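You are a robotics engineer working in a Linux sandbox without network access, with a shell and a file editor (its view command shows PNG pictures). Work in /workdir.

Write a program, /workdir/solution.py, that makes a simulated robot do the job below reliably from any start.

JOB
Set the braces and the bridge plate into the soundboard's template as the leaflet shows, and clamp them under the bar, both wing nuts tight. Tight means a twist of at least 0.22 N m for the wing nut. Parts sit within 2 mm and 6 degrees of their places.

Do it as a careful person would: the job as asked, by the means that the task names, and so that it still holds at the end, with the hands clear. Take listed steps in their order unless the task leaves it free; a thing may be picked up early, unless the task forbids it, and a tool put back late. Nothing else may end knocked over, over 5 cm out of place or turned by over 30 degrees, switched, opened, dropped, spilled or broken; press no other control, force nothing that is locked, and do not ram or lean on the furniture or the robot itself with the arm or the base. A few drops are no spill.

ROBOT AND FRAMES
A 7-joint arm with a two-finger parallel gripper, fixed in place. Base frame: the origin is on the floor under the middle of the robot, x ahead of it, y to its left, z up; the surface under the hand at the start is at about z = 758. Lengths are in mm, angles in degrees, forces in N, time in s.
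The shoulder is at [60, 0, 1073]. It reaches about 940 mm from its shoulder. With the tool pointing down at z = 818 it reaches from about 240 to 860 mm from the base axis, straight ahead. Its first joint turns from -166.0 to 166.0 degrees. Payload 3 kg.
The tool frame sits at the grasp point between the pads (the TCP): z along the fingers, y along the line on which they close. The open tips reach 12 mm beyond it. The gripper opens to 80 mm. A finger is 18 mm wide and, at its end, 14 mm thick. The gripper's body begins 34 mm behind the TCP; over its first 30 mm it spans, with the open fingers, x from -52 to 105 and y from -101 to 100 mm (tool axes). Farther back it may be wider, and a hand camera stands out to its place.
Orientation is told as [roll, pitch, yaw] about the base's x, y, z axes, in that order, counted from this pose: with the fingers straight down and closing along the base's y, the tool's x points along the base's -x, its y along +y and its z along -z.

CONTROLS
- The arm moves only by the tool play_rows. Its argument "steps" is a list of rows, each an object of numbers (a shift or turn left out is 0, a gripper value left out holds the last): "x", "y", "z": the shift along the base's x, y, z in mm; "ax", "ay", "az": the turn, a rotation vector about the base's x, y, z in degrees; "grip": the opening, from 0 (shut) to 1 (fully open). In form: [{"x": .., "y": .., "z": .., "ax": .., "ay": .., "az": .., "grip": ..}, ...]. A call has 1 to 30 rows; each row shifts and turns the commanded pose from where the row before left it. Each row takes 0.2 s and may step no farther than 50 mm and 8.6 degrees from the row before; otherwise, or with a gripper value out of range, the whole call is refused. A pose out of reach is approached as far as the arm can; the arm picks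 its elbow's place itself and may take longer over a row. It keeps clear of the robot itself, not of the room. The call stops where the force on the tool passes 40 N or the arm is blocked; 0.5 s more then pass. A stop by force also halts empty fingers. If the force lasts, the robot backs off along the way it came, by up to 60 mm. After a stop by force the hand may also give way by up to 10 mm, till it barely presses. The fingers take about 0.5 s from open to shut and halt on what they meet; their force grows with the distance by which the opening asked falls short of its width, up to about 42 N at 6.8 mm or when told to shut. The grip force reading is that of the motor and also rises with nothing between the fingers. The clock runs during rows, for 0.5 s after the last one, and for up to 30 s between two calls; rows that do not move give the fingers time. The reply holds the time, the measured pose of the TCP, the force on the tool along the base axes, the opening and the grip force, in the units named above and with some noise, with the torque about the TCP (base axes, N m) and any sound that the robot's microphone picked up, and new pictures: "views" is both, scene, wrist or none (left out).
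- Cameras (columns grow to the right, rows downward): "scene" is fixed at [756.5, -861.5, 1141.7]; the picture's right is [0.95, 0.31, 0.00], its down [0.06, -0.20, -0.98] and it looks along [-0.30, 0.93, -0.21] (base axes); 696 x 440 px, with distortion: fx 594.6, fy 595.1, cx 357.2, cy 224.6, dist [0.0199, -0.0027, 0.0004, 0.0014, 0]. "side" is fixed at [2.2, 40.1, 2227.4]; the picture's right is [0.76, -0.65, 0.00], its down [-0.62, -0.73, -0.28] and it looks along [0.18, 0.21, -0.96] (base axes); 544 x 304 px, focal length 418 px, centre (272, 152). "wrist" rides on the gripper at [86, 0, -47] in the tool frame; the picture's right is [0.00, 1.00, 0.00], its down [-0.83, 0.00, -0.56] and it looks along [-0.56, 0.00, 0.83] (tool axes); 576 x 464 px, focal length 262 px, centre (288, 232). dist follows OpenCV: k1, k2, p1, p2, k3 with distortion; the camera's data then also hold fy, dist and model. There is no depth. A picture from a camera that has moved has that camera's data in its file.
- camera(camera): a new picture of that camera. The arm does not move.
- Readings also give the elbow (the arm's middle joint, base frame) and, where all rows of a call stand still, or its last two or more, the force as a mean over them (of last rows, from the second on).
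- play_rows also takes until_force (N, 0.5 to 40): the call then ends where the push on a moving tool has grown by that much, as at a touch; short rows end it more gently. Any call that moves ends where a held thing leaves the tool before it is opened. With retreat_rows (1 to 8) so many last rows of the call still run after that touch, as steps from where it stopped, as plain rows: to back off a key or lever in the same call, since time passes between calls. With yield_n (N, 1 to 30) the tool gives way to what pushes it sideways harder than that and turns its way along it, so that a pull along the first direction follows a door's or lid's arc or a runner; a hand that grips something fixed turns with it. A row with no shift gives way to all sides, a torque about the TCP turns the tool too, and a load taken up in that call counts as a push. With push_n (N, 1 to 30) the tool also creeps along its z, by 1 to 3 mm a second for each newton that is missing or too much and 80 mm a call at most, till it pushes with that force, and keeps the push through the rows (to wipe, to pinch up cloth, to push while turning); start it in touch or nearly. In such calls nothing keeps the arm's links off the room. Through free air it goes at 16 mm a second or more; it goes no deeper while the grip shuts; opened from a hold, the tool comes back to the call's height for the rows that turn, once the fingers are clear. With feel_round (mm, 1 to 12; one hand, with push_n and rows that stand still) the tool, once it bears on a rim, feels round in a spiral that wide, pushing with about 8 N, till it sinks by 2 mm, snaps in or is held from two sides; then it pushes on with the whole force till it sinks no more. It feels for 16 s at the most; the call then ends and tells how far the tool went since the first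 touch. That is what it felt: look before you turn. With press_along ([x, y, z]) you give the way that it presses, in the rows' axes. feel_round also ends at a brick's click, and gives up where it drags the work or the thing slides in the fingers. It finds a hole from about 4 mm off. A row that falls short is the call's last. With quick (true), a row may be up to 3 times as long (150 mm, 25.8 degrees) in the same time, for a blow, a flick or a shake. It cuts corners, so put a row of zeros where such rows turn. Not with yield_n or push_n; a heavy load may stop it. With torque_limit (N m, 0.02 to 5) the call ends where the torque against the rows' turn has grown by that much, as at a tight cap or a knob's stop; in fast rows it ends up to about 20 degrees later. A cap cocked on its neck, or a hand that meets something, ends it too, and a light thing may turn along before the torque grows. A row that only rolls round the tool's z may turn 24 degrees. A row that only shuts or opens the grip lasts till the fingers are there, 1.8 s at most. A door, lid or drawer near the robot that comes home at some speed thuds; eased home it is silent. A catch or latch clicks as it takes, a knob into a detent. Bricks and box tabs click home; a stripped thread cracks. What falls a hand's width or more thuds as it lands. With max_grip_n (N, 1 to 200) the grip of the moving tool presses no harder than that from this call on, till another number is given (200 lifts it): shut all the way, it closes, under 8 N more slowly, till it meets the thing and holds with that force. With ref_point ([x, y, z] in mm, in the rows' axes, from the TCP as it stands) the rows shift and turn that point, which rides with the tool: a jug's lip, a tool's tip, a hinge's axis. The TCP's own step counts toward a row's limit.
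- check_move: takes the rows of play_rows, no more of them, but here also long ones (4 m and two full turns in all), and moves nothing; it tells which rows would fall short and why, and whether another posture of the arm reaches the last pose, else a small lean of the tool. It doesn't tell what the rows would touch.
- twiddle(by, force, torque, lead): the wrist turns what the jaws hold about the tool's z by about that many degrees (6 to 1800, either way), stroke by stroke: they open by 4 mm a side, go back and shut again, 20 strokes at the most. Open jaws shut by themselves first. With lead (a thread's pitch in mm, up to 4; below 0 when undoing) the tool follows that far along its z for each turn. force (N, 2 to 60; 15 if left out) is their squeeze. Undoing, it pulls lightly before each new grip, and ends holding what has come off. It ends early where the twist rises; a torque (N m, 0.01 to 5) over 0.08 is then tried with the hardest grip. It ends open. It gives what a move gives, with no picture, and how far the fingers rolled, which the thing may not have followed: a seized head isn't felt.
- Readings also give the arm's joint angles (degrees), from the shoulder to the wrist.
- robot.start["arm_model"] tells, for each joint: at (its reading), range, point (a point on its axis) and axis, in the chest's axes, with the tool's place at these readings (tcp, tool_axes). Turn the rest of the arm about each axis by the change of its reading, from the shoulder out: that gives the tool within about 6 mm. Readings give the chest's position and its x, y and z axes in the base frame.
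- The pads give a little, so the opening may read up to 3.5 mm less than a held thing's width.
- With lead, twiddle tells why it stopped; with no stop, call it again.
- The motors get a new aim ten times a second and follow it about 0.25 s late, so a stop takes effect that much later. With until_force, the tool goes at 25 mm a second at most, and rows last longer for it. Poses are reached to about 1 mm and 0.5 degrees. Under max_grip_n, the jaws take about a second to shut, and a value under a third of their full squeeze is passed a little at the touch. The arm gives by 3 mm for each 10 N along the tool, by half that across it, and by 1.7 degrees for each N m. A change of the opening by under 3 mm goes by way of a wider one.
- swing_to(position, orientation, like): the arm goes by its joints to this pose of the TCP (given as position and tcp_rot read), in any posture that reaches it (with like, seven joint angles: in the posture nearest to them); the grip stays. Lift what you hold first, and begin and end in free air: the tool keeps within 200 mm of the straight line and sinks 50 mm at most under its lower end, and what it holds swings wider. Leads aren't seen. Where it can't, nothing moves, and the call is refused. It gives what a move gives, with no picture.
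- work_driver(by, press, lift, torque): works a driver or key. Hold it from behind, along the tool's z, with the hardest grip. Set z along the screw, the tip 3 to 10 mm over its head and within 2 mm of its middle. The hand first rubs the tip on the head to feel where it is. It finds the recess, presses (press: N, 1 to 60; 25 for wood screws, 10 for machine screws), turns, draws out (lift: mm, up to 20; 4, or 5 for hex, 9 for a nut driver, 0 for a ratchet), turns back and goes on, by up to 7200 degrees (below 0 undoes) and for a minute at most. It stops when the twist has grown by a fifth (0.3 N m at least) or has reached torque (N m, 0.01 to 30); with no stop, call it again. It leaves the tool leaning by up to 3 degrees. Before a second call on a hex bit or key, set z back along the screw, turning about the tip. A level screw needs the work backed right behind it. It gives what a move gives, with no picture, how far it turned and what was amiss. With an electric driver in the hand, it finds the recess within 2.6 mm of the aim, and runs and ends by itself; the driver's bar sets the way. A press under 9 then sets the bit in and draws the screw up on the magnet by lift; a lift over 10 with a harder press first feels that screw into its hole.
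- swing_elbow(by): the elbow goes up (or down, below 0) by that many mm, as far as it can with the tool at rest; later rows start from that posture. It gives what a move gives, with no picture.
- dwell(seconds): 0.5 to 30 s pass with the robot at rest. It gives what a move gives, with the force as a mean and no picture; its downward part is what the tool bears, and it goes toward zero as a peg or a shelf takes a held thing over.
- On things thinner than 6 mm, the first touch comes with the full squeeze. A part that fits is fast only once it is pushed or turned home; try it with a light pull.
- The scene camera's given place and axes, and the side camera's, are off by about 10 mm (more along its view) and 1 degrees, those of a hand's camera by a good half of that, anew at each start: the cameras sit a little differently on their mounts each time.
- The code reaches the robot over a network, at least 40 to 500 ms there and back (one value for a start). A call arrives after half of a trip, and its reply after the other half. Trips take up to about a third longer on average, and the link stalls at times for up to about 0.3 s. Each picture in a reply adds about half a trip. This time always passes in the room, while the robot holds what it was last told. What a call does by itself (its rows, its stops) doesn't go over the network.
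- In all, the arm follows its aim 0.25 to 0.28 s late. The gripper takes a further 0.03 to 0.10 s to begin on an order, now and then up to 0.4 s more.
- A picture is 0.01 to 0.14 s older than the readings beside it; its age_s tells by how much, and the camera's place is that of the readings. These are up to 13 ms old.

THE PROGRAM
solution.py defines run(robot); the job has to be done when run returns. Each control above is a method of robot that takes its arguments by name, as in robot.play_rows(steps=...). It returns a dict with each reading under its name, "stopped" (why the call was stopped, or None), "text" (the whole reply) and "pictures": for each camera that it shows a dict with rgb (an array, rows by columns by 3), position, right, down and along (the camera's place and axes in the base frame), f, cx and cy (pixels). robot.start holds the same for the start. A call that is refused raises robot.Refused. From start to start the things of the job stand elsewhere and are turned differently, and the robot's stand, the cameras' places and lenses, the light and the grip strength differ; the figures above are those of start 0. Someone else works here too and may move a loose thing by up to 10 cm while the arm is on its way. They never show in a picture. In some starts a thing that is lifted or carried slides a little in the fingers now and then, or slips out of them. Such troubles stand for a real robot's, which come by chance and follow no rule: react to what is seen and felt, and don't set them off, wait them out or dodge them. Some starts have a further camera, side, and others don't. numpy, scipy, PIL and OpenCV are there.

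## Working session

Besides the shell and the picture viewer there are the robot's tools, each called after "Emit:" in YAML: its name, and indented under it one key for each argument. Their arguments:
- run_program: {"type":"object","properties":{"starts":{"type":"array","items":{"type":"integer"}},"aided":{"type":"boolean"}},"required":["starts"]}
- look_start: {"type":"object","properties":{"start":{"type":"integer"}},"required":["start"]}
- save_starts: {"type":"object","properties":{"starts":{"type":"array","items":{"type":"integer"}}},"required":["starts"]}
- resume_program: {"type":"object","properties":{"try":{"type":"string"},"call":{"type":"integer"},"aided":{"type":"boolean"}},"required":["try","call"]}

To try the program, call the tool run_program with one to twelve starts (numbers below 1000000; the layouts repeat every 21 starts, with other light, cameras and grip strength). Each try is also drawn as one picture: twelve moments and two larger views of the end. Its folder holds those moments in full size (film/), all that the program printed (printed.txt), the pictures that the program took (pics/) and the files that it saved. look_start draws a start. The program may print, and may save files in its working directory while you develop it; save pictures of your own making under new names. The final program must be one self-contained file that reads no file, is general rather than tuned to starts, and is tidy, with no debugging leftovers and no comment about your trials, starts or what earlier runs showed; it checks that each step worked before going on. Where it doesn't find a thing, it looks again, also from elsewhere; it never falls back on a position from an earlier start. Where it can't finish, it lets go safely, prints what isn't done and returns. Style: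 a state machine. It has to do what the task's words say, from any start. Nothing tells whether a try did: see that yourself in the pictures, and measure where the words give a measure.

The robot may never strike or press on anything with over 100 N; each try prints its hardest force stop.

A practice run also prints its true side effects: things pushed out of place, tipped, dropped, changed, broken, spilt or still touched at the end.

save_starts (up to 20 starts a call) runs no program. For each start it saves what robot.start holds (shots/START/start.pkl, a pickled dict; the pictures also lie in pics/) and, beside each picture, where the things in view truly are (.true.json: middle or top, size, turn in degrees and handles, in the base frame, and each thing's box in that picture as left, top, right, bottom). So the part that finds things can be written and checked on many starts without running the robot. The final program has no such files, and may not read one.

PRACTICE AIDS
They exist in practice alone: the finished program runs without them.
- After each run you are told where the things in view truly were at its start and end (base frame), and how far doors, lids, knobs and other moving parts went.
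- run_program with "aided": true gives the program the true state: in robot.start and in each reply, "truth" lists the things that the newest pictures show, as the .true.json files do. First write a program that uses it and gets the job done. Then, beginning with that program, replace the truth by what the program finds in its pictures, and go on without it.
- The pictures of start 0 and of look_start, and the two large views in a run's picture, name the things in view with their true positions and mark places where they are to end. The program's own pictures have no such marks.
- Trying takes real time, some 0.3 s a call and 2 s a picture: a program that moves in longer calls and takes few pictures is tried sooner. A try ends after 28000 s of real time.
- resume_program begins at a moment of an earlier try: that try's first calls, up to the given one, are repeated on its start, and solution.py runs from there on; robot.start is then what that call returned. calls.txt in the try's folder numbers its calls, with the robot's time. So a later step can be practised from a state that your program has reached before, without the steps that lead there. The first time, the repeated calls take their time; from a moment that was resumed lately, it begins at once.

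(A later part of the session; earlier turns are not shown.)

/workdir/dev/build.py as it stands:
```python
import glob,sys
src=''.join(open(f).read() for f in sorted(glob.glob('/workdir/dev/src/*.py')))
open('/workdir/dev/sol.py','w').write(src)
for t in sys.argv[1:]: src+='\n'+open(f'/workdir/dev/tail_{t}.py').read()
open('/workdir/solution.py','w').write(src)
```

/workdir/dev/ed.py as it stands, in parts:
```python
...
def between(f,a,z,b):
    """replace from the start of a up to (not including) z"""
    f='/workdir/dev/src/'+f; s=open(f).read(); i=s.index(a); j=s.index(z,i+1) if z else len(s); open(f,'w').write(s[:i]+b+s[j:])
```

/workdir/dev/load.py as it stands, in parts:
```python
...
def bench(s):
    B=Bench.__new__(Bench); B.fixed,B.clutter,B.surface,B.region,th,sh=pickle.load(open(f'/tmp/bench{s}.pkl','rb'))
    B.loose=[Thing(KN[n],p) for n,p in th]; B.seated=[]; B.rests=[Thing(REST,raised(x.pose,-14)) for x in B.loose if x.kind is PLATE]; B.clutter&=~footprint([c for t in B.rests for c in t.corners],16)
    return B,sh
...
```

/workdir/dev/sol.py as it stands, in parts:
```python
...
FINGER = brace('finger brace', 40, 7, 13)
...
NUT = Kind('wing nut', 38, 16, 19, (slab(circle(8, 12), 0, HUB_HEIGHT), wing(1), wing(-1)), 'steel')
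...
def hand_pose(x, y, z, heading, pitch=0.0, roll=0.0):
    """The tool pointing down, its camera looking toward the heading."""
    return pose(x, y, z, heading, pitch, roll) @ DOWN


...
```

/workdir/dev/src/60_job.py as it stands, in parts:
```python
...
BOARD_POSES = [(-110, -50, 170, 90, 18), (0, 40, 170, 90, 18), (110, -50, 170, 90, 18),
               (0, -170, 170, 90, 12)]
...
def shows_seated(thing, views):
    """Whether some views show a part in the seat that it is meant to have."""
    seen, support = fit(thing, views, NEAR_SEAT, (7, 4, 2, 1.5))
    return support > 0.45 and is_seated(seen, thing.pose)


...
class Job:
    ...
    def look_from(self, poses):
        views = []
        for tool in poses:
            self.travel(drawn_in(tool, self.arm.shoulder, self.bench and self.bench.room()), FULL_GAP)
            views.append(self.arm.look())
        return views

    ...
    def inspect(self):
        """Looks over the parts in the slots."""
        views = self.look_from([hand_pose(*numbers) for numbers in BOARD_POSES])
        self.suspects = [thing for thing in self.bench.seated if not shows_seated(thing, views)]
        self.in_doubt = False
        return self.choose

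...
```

Emit:
run_program:
  starts: [221,222,224,225,226,227,228,229]

```text
start 221: the program ran to its end; ended at 1165 s after 563 calls; force stops 0; side effects: none; picture: runs/052_start221/film.png
truly, at the start (base frame, mm): red-marked cross brace middle [654.0, 464.0, 748.0], turned -178.0 degrees; blue-marked cross brace middle [686.0, 405.0, 748.0], turned -12.0 degrees; wide shoulder brace middle [511.0, 329.0, 748.0], turned 19.0 degrees; long tone bar middle [511.0, 553.0, 748.0], turned -11.0 degrees; short tone bar middle [538.0, -235.0, 748.0], turned -40.0 degrees; finger brace middle [548.0, -345.0, 746.0], turned -98.0 degrees; finger brace middle [423.0, -303.0, 746.0], turned 69.0 degrees; finger brace middle [802.0, -131.0, 746.0], turned 68.0 degrees; finger brace middle [490.0, -313.0, 746.0], turned 166.0 degrees; flat neck graft middle [467.0, -364.0, 744.0], turned -8.0 degrees; bridge plate middle [690.0, -265.0, 756.0], turned 0.0 degrees; clamp bar middle [427.0, 57.0, 749.0], turned -91.0 degrees; wing nut middle [829.0, -279.0, 750.0], turned -143.0 degrees; wing nut middle [459.0, -230.0, 750.0], turned 104.0 degrees; bridge plate rest middle [690.0, -265.0, 747.0], turned -90.0 degrees; tone knob middle [475.0, -510.0, 749.0], turned -90.0 degrees
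truly, at the end (base frame, mm): red-marked cross brace middle [604.0, 73.0, 768.0], turned -45.0 degrees; blue-marked cross brace middle [647.0, 73.0, 768.0], turned -135.0 degrees; wide shoulder brace middle [625.0, -55.0, 768.0], turned 0.0 degrees; long tone bar middle [631.0, 168.0, 768.0], turned 15.0 degrees; short tone bar middle [611.0, 200.0, 768.0], turned 18.0 degrees; finger brace middle [717.0, 101.0, 767.0], turned -45.0 degrees; finger brace middle [532.0, 102.0, 767.0], turned 45.0 degrees; finger brace middle [561.0, 72.0, 767.0], turned 45.0 degrees; finger brace middle [689.0, 72.0, 767.0], turned 135.0 degrees; flat neck graft middle [625.0, -83.0, 765.0], turned 0.0 degrees; bridge plate middle [625.0, 119.0, 763.0], turned -90.0 degrees; clamp bar middle [626.0, 71.0, 785.0], turned -90.0 degrees; wing nut middle [625.0, -132.0, 804.0], turned -118.0 degrees; wing nut middle [625.0, 272.0, 804.0], turned -85.0 degrees; leaflet middle [932.0, 116.0, 873.0], turned -90.0 degrees
carry: the part has left the hand

start 222: the program ran to its end; ended at 991 s after 498 calls; force stops 1, the hardest at 40 N; side effects: none; picture: runs/052_start222/film.png
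truly, at the start (base frame, mm): red-marked cross brace middle [132.0, 551.0, 748.0], turned 41.0 degrees; blue-marked cross brace middle [177.0, 662.0, 748.0], turned 45.0 degrees; wide shoulder brace middle [10.0, 609.0, 748.0], turned -94.0 degrees; long tone bar middle [127.0, 777.0, 748.0], turned 101.0 degrees; short tone bar middle [529.0, 153.0, 748.0], turned 42.0 degrees; finger brace middle [454.0, 82.0, 746.0], turned 52.0 degrees; finger brace middle [735.0, 225.0, 746.0], turned 94.0 degrees; finger brace middle [538.0, 20.0, 746.0], turned -157.0 degrees; finger brace middle [781.0, 114.0, 746.0], turned 130.0 degrees; flat neck graft middle [545.0, 106.0, 744.0], turned 28.0 degrees; bridge plate middle [639.0, 214.0, 756.0], turned 50.0 degrees; clamp bar middle [279.0, 263.0, 749.0], turned -46.0 degrees; wing nut middle [575.0, -24.0, 750.0], turned -93.0 degrees; wing nut middle [696.0, 305.0, 750.0], turned 45.0 degrees; bridge plate rest middle [639.0, 214.0, 747.0], turned -40.0 degrees
truly, at the end (base frame, mm): red-marked cross brace middle [375.0, 408.0, 768.0], turned 0.0 degrees; blue-marked cross brace middle [405.0, 438.0, 768.0], turned -90.0 degrees; wide shoulder brace middle [481.0, 331.0, 768.0], turned -135.0 degrees; long tone bar middle [327.0, 495.0, 768.0], turned 60.0 degrees; short tone bar middle [291.0, 502.0, 768.0], turned 63.0 degrees; finger brace middle [436.0, 508.0, 767.0], turned -180.0 degrees; finger brace middle [305.0, 377.0, 767.0], turned 90.0 degrees; finger brace middle [345.0, 377.0, 767.0], turned -90.0 degrees; finger brace middle [437.0, 468.0, 767.0], turned 180.0 degrees; flat neck graft middle [501.0, 313.0, 765.0], turned 45.0 degrees; bridge plate middle [359.0, 455.0, 763.0], turned -45.0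 degrees; clamp bar middle [393.0, 421.0, 785.0], turned -45.0 degrees; wing nut middle [535.0, 278.0, 804.0], turned -54.0 degrees; wing nut middle [250.0, 564.0, 804.0], turned 157.0 degrees; leaflet middle [657.0, 570.0, 873.0], turned -44.0 degrees

start 224: the program ran to its end; ended at 1102 s after 545 calls; force stops 0; side effects: none; picture: runs/052_start224/film.png
truly, at the start (base frame, mm): red-marked cross brace middle [219.0, 713.0, 748.0], turned 48.0 degrees; blue-marked cross brace middle [195.0, 733.0, 748.0], turned 46.0 degrees; wide shoulder brace middle [46.0, 768.0, 748.0], turned 14.0 degrees; long tone bar middle [270.0, 714.0, 748.0], turned 42.0 degrees; short tone bar middle [472.0, 200.0, 748.0], turned -53.0 degrees; finger brace middle [557.0, 283.0, 746.0], turned -150.0 degrees; finger brace middle [678.0, 108.0, 746.0], turned 130.0 degrees; finger brace middle [804.0, 255.0, 746.0], turned 112.0 degrees; finger brace middle [597.0, 284.0, 746.0], turned 43.0 degrees; flat neck graft middle [766.0, 386.0, 744.0], turned 112.0 degrees; bridge plate middle [693.0, 298.0, 756.0], turned 17.0 degrees; clamp bar middle [250.0, 429.0, 749.0], turned -47.0 degrees; wing nut middle [645.0, 387.0, 750.0], turned 14.0 degrees; wing nut middle [763.0, 170.0, 750.0], turned 91.0 degrees
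truly, at the end (base frame, mm): red-marked cross brace middle [410.0, 514.0, 768.0], turned 0.0 degrees; blue-marked cross brace middle [440.0, 544.0, 768.0], turned -90.0 degrees; wide shoulder brace middle [517.0, 437.0, 768.0], turned -135.0 degrees; long tone bar middle [363.0, 601.0, 768.0], turned 60.0 degrees; short tone bar middle [326.0, 608.0, 768.0], turned -117.0 degrees; finger brace middle [472.0, 574.0, 767.0], turned 180.0 degrees; finger brace middle [471.0, 614.0, 767.0], turned -180.0 degrees; finger brace middle [381.0, 483.0, 767.0], turned 90.0 degrees; finger brace middle [340.0, 483.0, 767.0], turned 90.0 degrees; flat neck graft middle [536.0, 418.0, 765.0], turned 45.0 degrees; bridge plate middle [393.0, 561.0, 763.0], turned -45.0 degrees; clamp bar middle [428.0, 526.0, 785.0], turned -45.0 degrees; wing nut middle [571.0, 384.0, 804.0], turned -21.0 degrees; wing nut middle [285.0, 670.0, 804.0], turned 162.0 degrees

start 225: the program ran to its end; ended at 1102 s after 597 calls; force stops 0; side effects: none; picture: runs/052_start225/film.png
truly, at the start (base frame, mm): red-marked cross brace middle [176.0, 727.0, 748.0], turned -117.0 degrees; blue-marked cross brace middle [-88.0, 776.0, 748.0], turned -129.0 degrees; wide shoulder brace middle [-23.0, 624.0, 748.0], turned 147.0 degrees; long tone bar middle [81.0, 833.0, 748.0], turned -156.0 degrees; short tone bar middle [504.0, 221.0, 748.0], turned 152.0 degrees; finger brace middle [525.0, 87.0, 746.0], turned 103.0 degrees; finger brace middle [603.0, 405.0, 746.0], turned 140.0 degrees; finger brace middle [352.0, 169.0, 746.0], turned 61.0 degrees; finger brace middle [551.0, 134.0, 746.0], turned -65.0 degrees; flat neck graft middle [440.0, 128.0,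 744.0], turned -47.0 degrees; bridge plate middle [601.0, 291.0, 756.0], turned 61.0 degrees; clamp bar middle [219.0, 221.0, 749.0], turned 134.0 degrees; wing nut middle [646.0, 184.0, 750.0], turned -142.0 degrees; wing nut middle [638.0, 66.0, 750.0], turned 103.0 degrees; bridge plate rest middle [601.0, 291.0, 747.0], turned -29.0 degrees
truly, at the end (base frame, mm): red-marked cross brace middle [269.0, 443.0, 768.0], turned 0.0 degrees; blue-marked cross brace middle [299.0, 473.0, 768.0], turned -90.0 degrees; wide shoulder brace middle [375.0, 368.0, 768.0], turned 45.0 degrees; long tone bar middle [221.0, 529.0, 768.0], turned 60.0 degrees; short tone bar middle [185.0, 537.0, 768.0], turned -117.0 degrees; finger brace middle [331.0, 503.0, 767.0], turned -180.0 degrees; finger brace middle [239.0, 412.0, 767.0], turned 90.0 degrees; finger brace middle [331.0, 543.0, 767.0], turned -180.0 degrees; finger brace middle [199.0, 412.0, 767.0], turned -90.0 degrees; flat neck graft middle [395.0, 348.0, 765.0], turned -135.0 degrees; bridge plate middle [253.0, 491.0, 763.0], turned -45.0 degrees; clamp bar middle [286.0, 456.0, 785.0], turned 135.0 degrees; wing nut middle [144.0, 599.0, 804.0], turned -37.0 degrees; wing nut middle [429.0, 313.0, 804.0], turned -43.0 degrees; leaflet middle [498.0, 654.0, 873.0], turned -43.0 degrees
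take: the wide shoulder brace is not between the fingers

start 226: the program ran to its end; ended at 1039 s after 479 calls; force stops 0; side effects: none; picture: runs/052_start226/film.png
truly, at the start (base frame, mm): red-marked cross brace middle [302.0, 627.0, 748.0], turned 59.0 degrees; blue-marked cross brace middle [182.0, 598.0, 748.0], turned 40.0 degrees; wide shoulder brace middle [266.0, 744.0, 748.0], turned -136.0 degrees; long tone bar middle [133.0, 767.0, 748.0], turned -167.0 degrees; short tone bar middle [690.0, 128.0, 748.0], turned -57.0 degrees; finger brace middle [712.0, -27.0, 746.0], turned -124.0 degrees; finger brace middle [679.0, 269.0, 746.0], turned 87.0 degrees; finger brace middle [601.0, 212.0, 746.0], turned -99.0 degrees; finger brace middle [657.0, 62.0, 746.0], turned -33.0 degrees; flat neck graft middle [549.0, 65.0, 744.0], turned 111.0 degrees; bridge plate middle [730.0, 180.0, 756.0], turned 46.0 degrees; clamp bar middle [286.0, 239.0, 749.0], turned -45.0 degrees; wing nut middle [818.0, 80.0, 750.0], turned -106.0 degrees; wing nut middle [817.0, 185.0, 750.0], turned 170.0 degrees
truly, at the end (base frame, mm): red-marked cross brace middle [410.0, 373.0, 768.0], turned 0.0 degrees; blue-marked cross brace middle [440.0, 403.0, 768.0], turned -90.0 degrees; wide shoulder brace middle [517.0, 297.0, 768.0], turned -135.0 degrees; long tone bar middle [363.0, 459.0, 768.0], turned 60.0 degrees; short tone bar middle [326.0, 467.0, 768.0], turned -117.0 degrees; finger brace middle [472.0, 432.0, 767.0], turned 0.0 degrees; finger brace middle [340.0, 342.0, 767.0], turned 90.0 degrees; finger brace middle [380.0, 342.0, 767.0], turned -90.0 degrees; finger brace middle [472.0, 472.0, 767.0], turned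 0.0 degrees; flat neck graft middle [536.0, 276.0, 765.0], turned 45.0 degrees; bridge plate middle [394.0, 419.0, 763.0], turned -45.0 degrees; clamp bar middle [427.0, 386.0, 785.0], turned -45.0 degrees; wing nut middle [818.0, 80.0, 750.0], turned -106.0 degrees; wing nut middle [817.0, 185.0, 750.0], turned 170.0 degrees; leaflet middle [674.0, 580.0, 873.0], turned -47.0 degrees
carry: the part has left the hand
slide_clear: the finger brace is not where it was
carry: the part has left the hand
The bridge plate is not found.
The bridge plate is not found.
The bridge plate is not found.
Not done: bridge plate, wing nut, wing nut

start 227: the program ran to its end; ended at 877 s after 499 calls; force stops 0; side effects: none; picture: runs/052_start227/film.png
truly, at the start (base frame, mm): red-marked cross brace middle [152.0, 618.0, 748.0], turned 45.0 degrees; blue-marked cross brace middle [131.0, 688.0, 748.0], turned -133.0 degrees; wide shoulder brace middle [76.0, 693.0, 748.0], turned 46.0 degrees; long tone bar middle [70.0, 797.0, 748.0], turned -124.0 degrees; short tone bar middle [476.0, 212.0, 748.0], turned 42.0 degrees; finger brace middle [561.0, 152.0, 746.0], turned 130.0 degrees; finger brace middle [699.0, 366.0, 746.0], turned 33.0 degrees; finger brace middle [636.0, 373.0, 746.0], turned 152.0 degrees; finger brace middle [659.0, 180.0, 746.0], turned -92.0 degrees; flat neck graft middle [732.0, 128.0, 744.0], turned 47.0 degrees; bridge plate middle [677.0, 270.0, 756.0], turned 54.0 degrees; clamp bar middle [260.0, 363.0, 749.0], turned -42.0 degrees; wing nut middle [579.0, 214.0, 750.0], turned 2.0 degrees; wing nut middle [490.0, 150.0, 750.0], turned 131.0 degrees
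truly, at the end (base frame, mm): red-marked cross brace middle [375.0, 479.0, 768.0], turned 0.0 degrees; blue-marked cross brace middle [405.0, 509.0, 768.0], turned -90.0 degrees; wide shoulder brace middle [482.0, 402.0, 768.0], turned -135.0 degrees; long tone bar middle [328.0, 565.0, 768.0], turned 60.0 degrees; short tone bar middle [290.0, 573.0, 768.0], turned 63.0 degrees; finger brace middle [436.0, 579.0, 767.0], turned 180.0 degrees; finger brace middle [305.0, 448.0, 767.0], turned 90.0 degrees; finger brace middle [345.0, 447.0, 767.0], turned -90.0 degrees; finger brace middle [437.0, 539.0, 767.0], turned 0.0 degrees; flat neck graft middle [500.0, 383.0, 765.0], turned 45.0 degrees; bridge plate middle [358.0, 525.0, 763.0], turned -45.0 degrees; clamp bar middle [393.0, 491.0, 785.0], turned -45.0 degrees; wing nut middle [535.0, 349.0, 804.0], turned 120.0 degrees; wing nut middle [250.0, 634.0, 804.0], turned 103.0 degrees; leaflet middle [559.0, 765.0, 873.0], turned -53.0 degrees

start 228: the program ran to its end; ended at 971 s after 530 calls; force stops 1, the hardest at 40 N; side effects: none; picture: runs/052_start228/film.png
truly, at the start (base frame, mm): red-marked cross brace middle [574.0, 378.0, 748.0], turned 4.0 degrees; blue-marked cross brace middle [561.0, 432.0, 748.0], turned 5.0 degrees; wide shoulder brace middle [553.0, 521.0, 748.0], turned -148.0 degrees; long tone bar middle [544.0, 622.0, 748.0], turned -179.0 degrees; short tone bar middle [494.0, -198.0, 748.0], turned 8.0 degrees; finger brace middle [383.0, -162.0, 746.0], turned -90.0 degrees; finger brace middle [405.0, -238.0, 746.0], turned 160.0 degrees; finger brace middle [388.0, -58.0, 746.0], turned 83.0 degrees; finger brace middle [591.0, -233.0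, 746.0], turned 85.0 degrees; flat neck graft middle [561.0, -333.0, 744.0], turned 165.0 degrees; bridge plate middle [675.0, -214.0, 756.0], turned 9.0 degrees; clamp bar middle [391.0, 263.0, 749.0], turned 90.0 degrees; wing nut middle [796.0, -113.0, 750.0], turned 60.0 degrees; wing nut middle [376.0, 12.0, 750.0], turned -2.0 degrees
truly, at the end (base frame, mm): red-marked cross brace middle [554.0, 124.0, 768.0], turned -45.0 degrees; blue-marked cross brace middle [596.0, 124.0, 768.0], turned -135.0 degrees; wide shoulder brace middle [575.0, -6.0, 768.0], turned -180.0 degrees; long tone bar middle [581.0, 218.0, 768.0], turned 15.0 degrees; short tone bar middle [562.0, 250.0, 768.0], turned 18.0 degrees; finger brace middle [511.0, 122.0, 767.0], turned 45.0 degrees; finger brace middle [639.0, 122.0, 767.0], turned 135.0 degrees; finger brace middle [482.0, 150.0, 767.0], turned 45.0 degrees; finger brace middle [667.0, 151.0, 767.0], turned 135.0 degrees; flat neck graft middle [575.0, -33.0, 765.0], turned 180.0 degrees; bridge plate middle [575.0, 168.0, 763.0], turned -90.0 degrees; clamp bar middle [575.0, 120.0, 785.0], turned 90.0 degrees; wing nut middle [575.0, -82.0, 804.0], turned 90.0 degrees; wing nut middle [575.0, 322.0, 804.0], turned 120.0 degrees; leaflet middle [876.0, 158.0, 873.0], turned -89.0 degrees

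start 229: the program ran to its end; ended at 1157 s after 560 calls; force stops 0; side effects: none; picture: runs/052_start229/film.png
truly, at the start (base frame, mm): red-marked cross brace middle [239.0, 629.0, 748.0], turned -135.0 degrees; blue-marked cross brace middle [274.0, 707.0, 748.0], turned 42.0 degrees; wide shoulder brace middle [147.0, 789.0, 748.0], turned 12.0 degrees; long tone bar middle [68.0, 657.0, 748.0], turned -47.0 degrees; short tone bar middle [600.0, 181.0, 748.0], turned 34.0 degrees; finger brace middle [596.0, 105.0, 746.0], turned -18.0 degrees; finger brace middle [645.0, 83.0, 746.0], turned -97.0 degrees; finger brace middle [855.0, 284.0, 746.0], turned -57.0 degrees; finger brace middle [653.0, -57.0, 746.0], turned 2.0 degrees; flat neck graft middle [711.0, 8.0, 744.0], turned -68.0 degrees; bridge plate middle [713.0, 229.0, 756.0], turned 51.0 degrees; clamp bar middle [260.0, 345.0, 749.0], turned -51.0 degrees; wing nut middle [818.0, 150.0, 750.0], turned -109.0 degrees; wing nut middle [497.0, 138.0, 750.0], turned 179.0 degrees
truly, at the end (base frame, mm): red-marked cross brace middle [446.0, 408.0, 768.0], turned 0.0 degrees; blue-marked cross brace middle [476.0, 438.0, 768.0], turned -90.0 degrees; wide shoulder brace middle [552.0, 332.0, 768.0], turned -135.0 degrees; long tone bar middle [398.0, 495.0, 768.0], turned -120.0 degrees; short tone bar middle [361.0, 503.0, 768.0], turned 63.0 degrees; finger brace middle [506.0, 468.0, 767.0], turned 0.0 degrees; finger brace middle [507.0, 508.0, 767.0], turned 0.0 degrees; finger brace middle [416.0, 377.0, 767.0], turned -89.0 degrees; finger brace middle [376.0, 377.0, 767.0], turned 91.0 degrees; flat neck graft middle [571.0, 312.0, 765.0], turned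 -135.0 degrees; bridge plate middle [429.0, 454.0, 763.0], turned -45.0 degrees; clamp bar middle [463.0, 421.0, 785.0], turned -45.0 degrees; wing nut middle [606.0, 278.0, 804.0], turned -59.0 degrees; wing nut middle [320.0, 564.0, 804.0], turned -47.0 degrees
```

```bash
cd /workdir; python3 dev/health.py 052 | grep -v "to \[.* 170 " | cut -c1-190
```

```text
052_start221 {'slide_clear': 2, 'search': 3, 'recover': 1} short 0 |j3| 50.5 j7 -157.2 71.6 j6 3.2
   seated: min support (0.56, 'clamp') max off (1.47, 'clamp') hover (0.19, 'clamp') feels []
    trace long tone ba from [-482.24 -114.01 0. ] to [-457.68 -118.66 -0. ] 79 -> [-458.42 -118.53 -1.33] [ 0.89 0.33 79.52] 0.86 pics [23, 24, 25]
    TROUBLE the part has left the hand
    trace flat neck gr from [246.24 -29.29 90.5 ] to [156.91 -0.69 89.34] 90 -> [239.18 -25.65 -0.36] [ 1.18 -0.39 84.38] 0.81 pics [45, 46, 47]
    trace flat neck gr from [239.18 -25.65 -0.36] to [262.98 -33.58 -0.36] 84 -> [263.79 -33.69 -0.38] [-0.68 -0.07 84.05] 0.95 pics [49, 50, 51]
052_start222 {} short 0 |j3| 36.5 j7 -135.3 60.0 j6 -0.8
   seated: min support (0.59, 'clamp') max off (1.15, 'blue-marked') hover (0.49, 'clamp') feels []
    play seat/push_in/press {'push_n': 8, 'press_along': [0, 0, -1], 'feel_round': 3} in row 2: the force on the tool passed its limit at 40 N (the readings are from af [ 0.
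052_start224 {'slide_clear': 2, 'search': 2} short 0 |j3| 37.1 j7 -161.9 67.3 j6 11.7
   seated: min support (0.62, 'clamp') max off (0.89, 'clamp') hover (0.16, 'clamp') feels []
    trace long tone ba from [-244.02 20.8 0. ] to [-251.28 7.67 0. ] 87 -> [-250.55 9.63 -0.31] [ 0.26 0.08 86.86] 0.92 pics [23, 24, 25]
    trace flat neck gr from [338.42 139. 0. ] to [328.54 116.03 0. ] -23 -> [327.73 114.15 -0.47] [ 0.01 0.02 -23.12] 0.95 pics [45, 46, 47]
052_start225 {'slide_clear': 2, 'search': 2, 'survey': 2, 'recover': 1} short 0 |j3| 150.8 j7 -150.2 71.3 j6 -1.0
   seated: min support (0.66, 'clamp') max off (0.95, 'finger') hover (0.34, 'blue-marked') feels []
    trace blue-marked from [-490.82 -37.6 0. ] to [-446.07 -32.86 0. ] -84 -> [-445.27 -31.91 -0.5 ] [ -0.56 -0.08 -83.91] 0.92 pics [21, 22, 23]
    trace long tone ba from [-410.82 121.88 0. ] to [-407.65 87.02 0. ] 69 -> [-407.87 87.46 -0.54] [ 0.58 0.2 69.64] 0.9 pics [28, 29, 30]
    TROUBLE the wide shoulder brace is not between the fingers
052_start226 {'slide_clear': 1, 'search': 6, 'survey': 5, 'inspect': 2, 'recover': 3} short 0 |j3| 44.6 j7 -138.1 81.2 j6 -0.9
   seated: min support (0.45, 'bridge') max off (1.97, 'clamp') hover (0.0, 'finger') feels [['bridge', 2]]
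    TROUBLE the part has left the hand
    trace finger brace from [260.24 95.54 12.99] to [260.24 95.54 12.99] -48 -> [261.8 94.85 -0.8 ] [ 0.51 -0.15 -48.26] 0.94 pics [35, 36, 37]
    TROUBLE the finger brace is not where it was
    TROUBLE the part has left the hand
    trace clamp bar from [ 1.23 -92.7 69.6 ] to [-0.16 -0.37 76.9 ] 0 -> [ 5.01 -77.7 32.37] [ 3.2 3.8 -9.56] 0.68 pics [67, 68, 69]
    trace bridge plate from [-48. 0. 20.5] to [-48. 0. 20.5] -90 -> [-14.7 47.08 42.9 ] [ 3.6 -19.19 -107.53] 0.08 pics [77, 78, 79]
    trace bridge plate from [-48. 0. 20.5] to [-48. 0. 20.5] -90 -> [-87.75 -41.37 46.58] [ 1.08 19.55 -77.76] 0.09 pics [88, 87, 89]
    trace bridge plate from [626.68 101.32 -0.96] to [626.68 101.32 -0.96] 1 -> [681.4 99.85 7.03] [-7.51 3.01 1.33] 0.15 pics [91, 92, 93]
    trace bridge plate from [626.68 101.32 -0.96] to [626.68 101.32 -0.96] 1 -> [633.68 102.67 -2.84] [-0.59 4.88 1.21] 0.23 pics [96, 95, 97]
    trace bridge plate from [150.46 -3.75 59.7 ] to [150.46 -3.75 59.7 ] -1 -> [132.98 29. 38.1 ] [10.2 11.29 2.42] 0.13 pics [105, 106, 107]
    trace bridge plate from [150.46 -3.75 59.7 ] to [150.46 -3.75 59.7 ] -1 -> [109.73 17.34 55.17] [ -4.3 -19.75 -20.05] 0.15 pics [117, 111, 108]
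    trace bridge plate from [ 162.01 -132.03 22.91] to [ 162.01 -132.03 22.91] 1 -> [ 121.13 -109.48 17.75] [-1.18 -0.36 -8.52] 0.12 pics [119, 120, 121]
052_start227 {} short 0 |j3| 39.4 j7 -131.8 67.8 j6 7.5
   seated: min support (0.66, 'clamp') max off (1.06, 'finger') hover (0.49, 'clamp') feels []
052_start228 {'slide_clear': 2, 'search': 2} short 0 |j3| 36.6 j7 -139.8 67.8 j6 -4.7
   seated: min support (0.64, 'clamp') max off (0.79, 'red-marked') hover (0.38, 'long') feels [['bridge', 2]]
    trace long tone ba from [-501.22 -30.95 0. ] to [-449.86 -133.84 0. ] -89 -> [-466.69 -108.39 0.29] [ -1.35 0.42 -89.54] 0.91 pics [23, 24, 25]
    trace long tone ba from [-466.69 -108.39 0.29] to [-451.5 -108.27 0.29] -90 -> [-450.83 -108.29 -0.76] [ -0.49 0.02 -89.78] 0.92 pics [27, 28, 29]
    play seat/push_in/press {'push_n': 8, 'press_along': [0, 0, -1], 'feel_round': 3} in row 2: the force on the tool passed its limit at 40 N (the readings are from af [ 0.
052_start229 {'slide_clear': 2, 'search': 2} short 0 |j3| 37.1 j7 -141.9 52.4 j6 6.1
   seated: min support (0.64, 'clamp') max off (0.87, 'short') hover (0.38, 'wide') feels []
    trace finger brace from [373.73 180.16 0. ] to [261.89 153.42 -0. ] -12 -> [262.39 154.98 0.61] [ 0.38 -0.39 -9.78] 0.95 pics [38, 39, 40]
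    trace wide shoulde from [-482.84 36.17 0. ] to [-461.79 22.69 0. ] 57 -> [-458.26 19.79 -0.01] [ 0.34 -0.42 58.05] 0.94 pics [48, 49, 50]
```

```bash
cd /workdir && python3 - <<'E'
import sys; sys.path.insert(0,'dev')
from ed import *
between('60_job.py',"    def inspect(self):","        self.in_doubt = False\n        return self.choose",'''    def inspect(self):
        """Looks over the parts in the slots. Once the bar is on, all but the finger braces lie under it."""
        views = self.look_from([hand_pose(*numbers) for numbers in BOARD_POSES])
        self.suspects = [thing for thing in self.bench.seated
                         if (thing.kind is FINGER or self.steps[0][0] is not NUT) and not shows_seated(thing, views)]
''')
E
grep -B3 -A2 "passed" runs/052_start22[28]/log.txt | sed 's/  */ /g' | cut -c1-290; awk '{print}' runs/052_start225/joints.txt | python3 -c "
import sys,re
prev=None
for l in sys.stdin:
    j=[float(x) for x in l[l.index('[')+1:l.index(']')].split(',')]
    if abs(j[2])>45 or (prev and abs(prev[2])>45): print(l[:170].strip())
    prev=j
" | head -30
```

```text
runs/052_start222/log.txt-seat bridge plate t 88.1 pic 14
runs/052_start222/log.txt- play seat/line_up/correct {'until_force': 5} [-0.71 -0.01 7. 0.19 -0.09 -0.17] F [-0.99 -0. -0.7 ] T [-0.03, 0.0, -0.02] gap 22.7
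runs/052_start222/log.txt- play seat/push_in/lower {'until_force': 3} in row 5: TOUCH [-0.01 -0.01 3.3 0.19 -0.09 -0.17] F [-0.14 0.57 -0.4 ] T [-0.03, 0.01, 0.02] gap 22.7
runs/052_start222/log.txt: play seat/push_in/press {'push_n': 8, 'press_along': [0, 0, -1], 'feel_round': 3} in row 2: the force on the tool passed its limit at 40 N (the readings are from af [ 0.13 0.13 2.2 0.09 -0.09 -0.17] F [ 0.05 -1.61 2.94] T [0.0, 0.01, 0.03] gap 22.7
runs/052_start222/log.txt-check_seated bridge plate t 93.6 pic 14
runs/052_start222/log.txt- fit check_seated/shows_seated bridge plate [-0.3 0.25 -0.24 -0.76 0. 0.19] 0.93 pics [14, 15]
--
runs/052_start228/log.txt-seat long tone bar t 309.9 pic 31
runs/052_start228/log.txt- play seat/line_up/correct {'until_force': 5} [-0.36 0.01 7.24 0.12 -0.01 0.09] F [-0.1 0.1 -0.7] T [-0.01, 0.02, -0.02] gap 7.3
runs/052_start228/log.txt- play seat/push_in/lower {'until_force': 3} in row 6: TOUCH [ 0.74 0.31 2.34 0.12 -0.01 0.19] F [0.9 0.9 0.3] T [0.02, 0.0, 0.06] gap 7.3
runs/052_start228/log.txt: play seat/push_in/press {'push_n': 8, 'press_along': [0, 0, -1], 'feel_round': 3} in row 2: the force on the tool passed its limit at 40 N (the readings are from af [ 0.04 0.71 -1.06 0.02 -0.03 0.09] F [ 0.98 -0.31 6.54] T [0.0, 0.02, -0.03] gap 7.3
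runs/052_start228/log.txt-check_seated long tone bar t 316.4 pic 31
runs/052_start228/log.txt- fit check_seated/shows_seated long tone ba [ 0.23 0.25 -0.33 0.07 0.01 0.02] 0.89 pics [31, 32]
689.3 take [-24.2, -7.0, 94.4, 173.7, 52.3, 9.2, -115.7] [53.1, 94.6, 1384.0] [218.9, 220.4, 807.5] 134.1
691.1 take [-24.0, -7.0, 94.3, 173.7, 52.3, 9.1, -115.7] [53.1, 94.6, 1384.0] [218.7, 220.2, 807.5] 134.0
692.4 take [-24.0, -7.0, 94.3, 173.7, 52.3, 9.1, -115.7] [53.1, 94.6, 1384.0] [218.7, 220.2, 807.5] 134.0
694.1 take [-67.2, -15.2, 142.4, 166.6, 81.1, 9.2, -138.7] [49.7, 151.5, 1361.9] [218.3, 220.0, 776.8] 134.0
695.2 take [-65.2, -15.9, 140.5, 166.1, 83.4, 10.2, -140.9] [42.9, 155.7, 1358.9] [219.1, 220.7, 776.4] 134.0
696.6 take [-62.5, -24.1, 139.7, 162.5, 95.8, 15.5, -150.2] [21.0, 194.6, 1336.6] [219.1, 220.6, 756.5] 134.0
697.7 take [-62.2, -23.8, 139.5, 162.8, 93.9, 15.2, -148.3] [19.1, 186.7, 1339.1] [218.9, 220.4, 757.6] 133.9
698.8 take [-62.2, -23.8, 139.5, 162.8, 94.0, 15.2, -148.4] [19.1, 186.7, 1339.1] [218.8, 220.4, 757.5] 134.0
699.8 take [-60.4, -19.5, 137.0, 165.1, 87.4, 13.2, -143.0] [28.6, 166.9, 1351.8] [218.3, 219.9, 770.3] 133.9
705.1 carry [-56.1, -34.5, 123.0, 131.8, 49.4, 38.7, -104.9] [-0.3, 218.1, 1308.1] [286.4, 457.2, 835.2] 134.8
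707.7 seat [-84.7, -21.6, 150.8, 134.8, 22.5, 27.9, -87.1] [84.9, 187.9, 1341.7] [285.5, 455.7, 829.5] 134.8
708.8 seat [-82.5, -22.2, 148.6, 134.6, 24.3, 28.4, -88.9] [75.7, 185.1, 1340.7] [286.5, 456.1, 830.3] 135.3
714.8 seat [-77.6, -30.1, 145.6, 132.3, 38.1, 27.3, -98.5] [58.8, 222.0, 1315.1] [286.2, 456.1, 794.2] 135.3
715.9 check_seated [-77.6, -30.1, 145.6, 132.3, 38.1, 27.3, -98.5] [58.8, 222.0, 1315.1] [286.2, 456.1, 794.2] 135.3
717.2 check_seated [-72.4, -24.5, 139.1, 134.1, 32.0, 30.8, -94.1] [54.5, 194.7, 1337.1] [285.5, 455.6, 833.9] 135.3
719.7 check_seated [-72.9, -21.8, 131.3, 125.6, 24.6, 42.3, -93.1] [68.7, 181.2, 1347.3] [346.2, 472.2, 905.6] 134.8
721.8 check_seated [-83.3, -18.3, 142.0, 126.1, 17.5, 40.6, -88.2] [92.2, 165.6, 1351.1] [346.1, 472.4, 905.1] 134.8
724.2 check_seated [-72.6, -0.2, 134.9, 146.8, 0.6, 33.2, -73.5] [97.0, 74.7, 1388.4] [269.5, 397.6, 904.6] 135.2
726.0 check_seated [-72.7, -0.3, 134.9, 146.8, 0.6, 33.3, -73.5] [97.0, 74.7, 1388.4] [269.7, 397.7, 904.6] 135.2
730.4 choose [-73.0, 20.8, 141.6, 136.1, -14.8, 61.6, 32.7] [126.4, -34.2, 1392.9] [244.5, 412.2, 1069.5] 45.0
739.2 take [-7.6, 38.1, 25.4, 111.1, -26.3, 36.3, -3.3] [317.8, 0.0, 1277.1] [646.7, 184.9, 804.7] 37.8
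```

```bash
cd /workdir && python3 dev/build.py log
```

```text
(no output)
```

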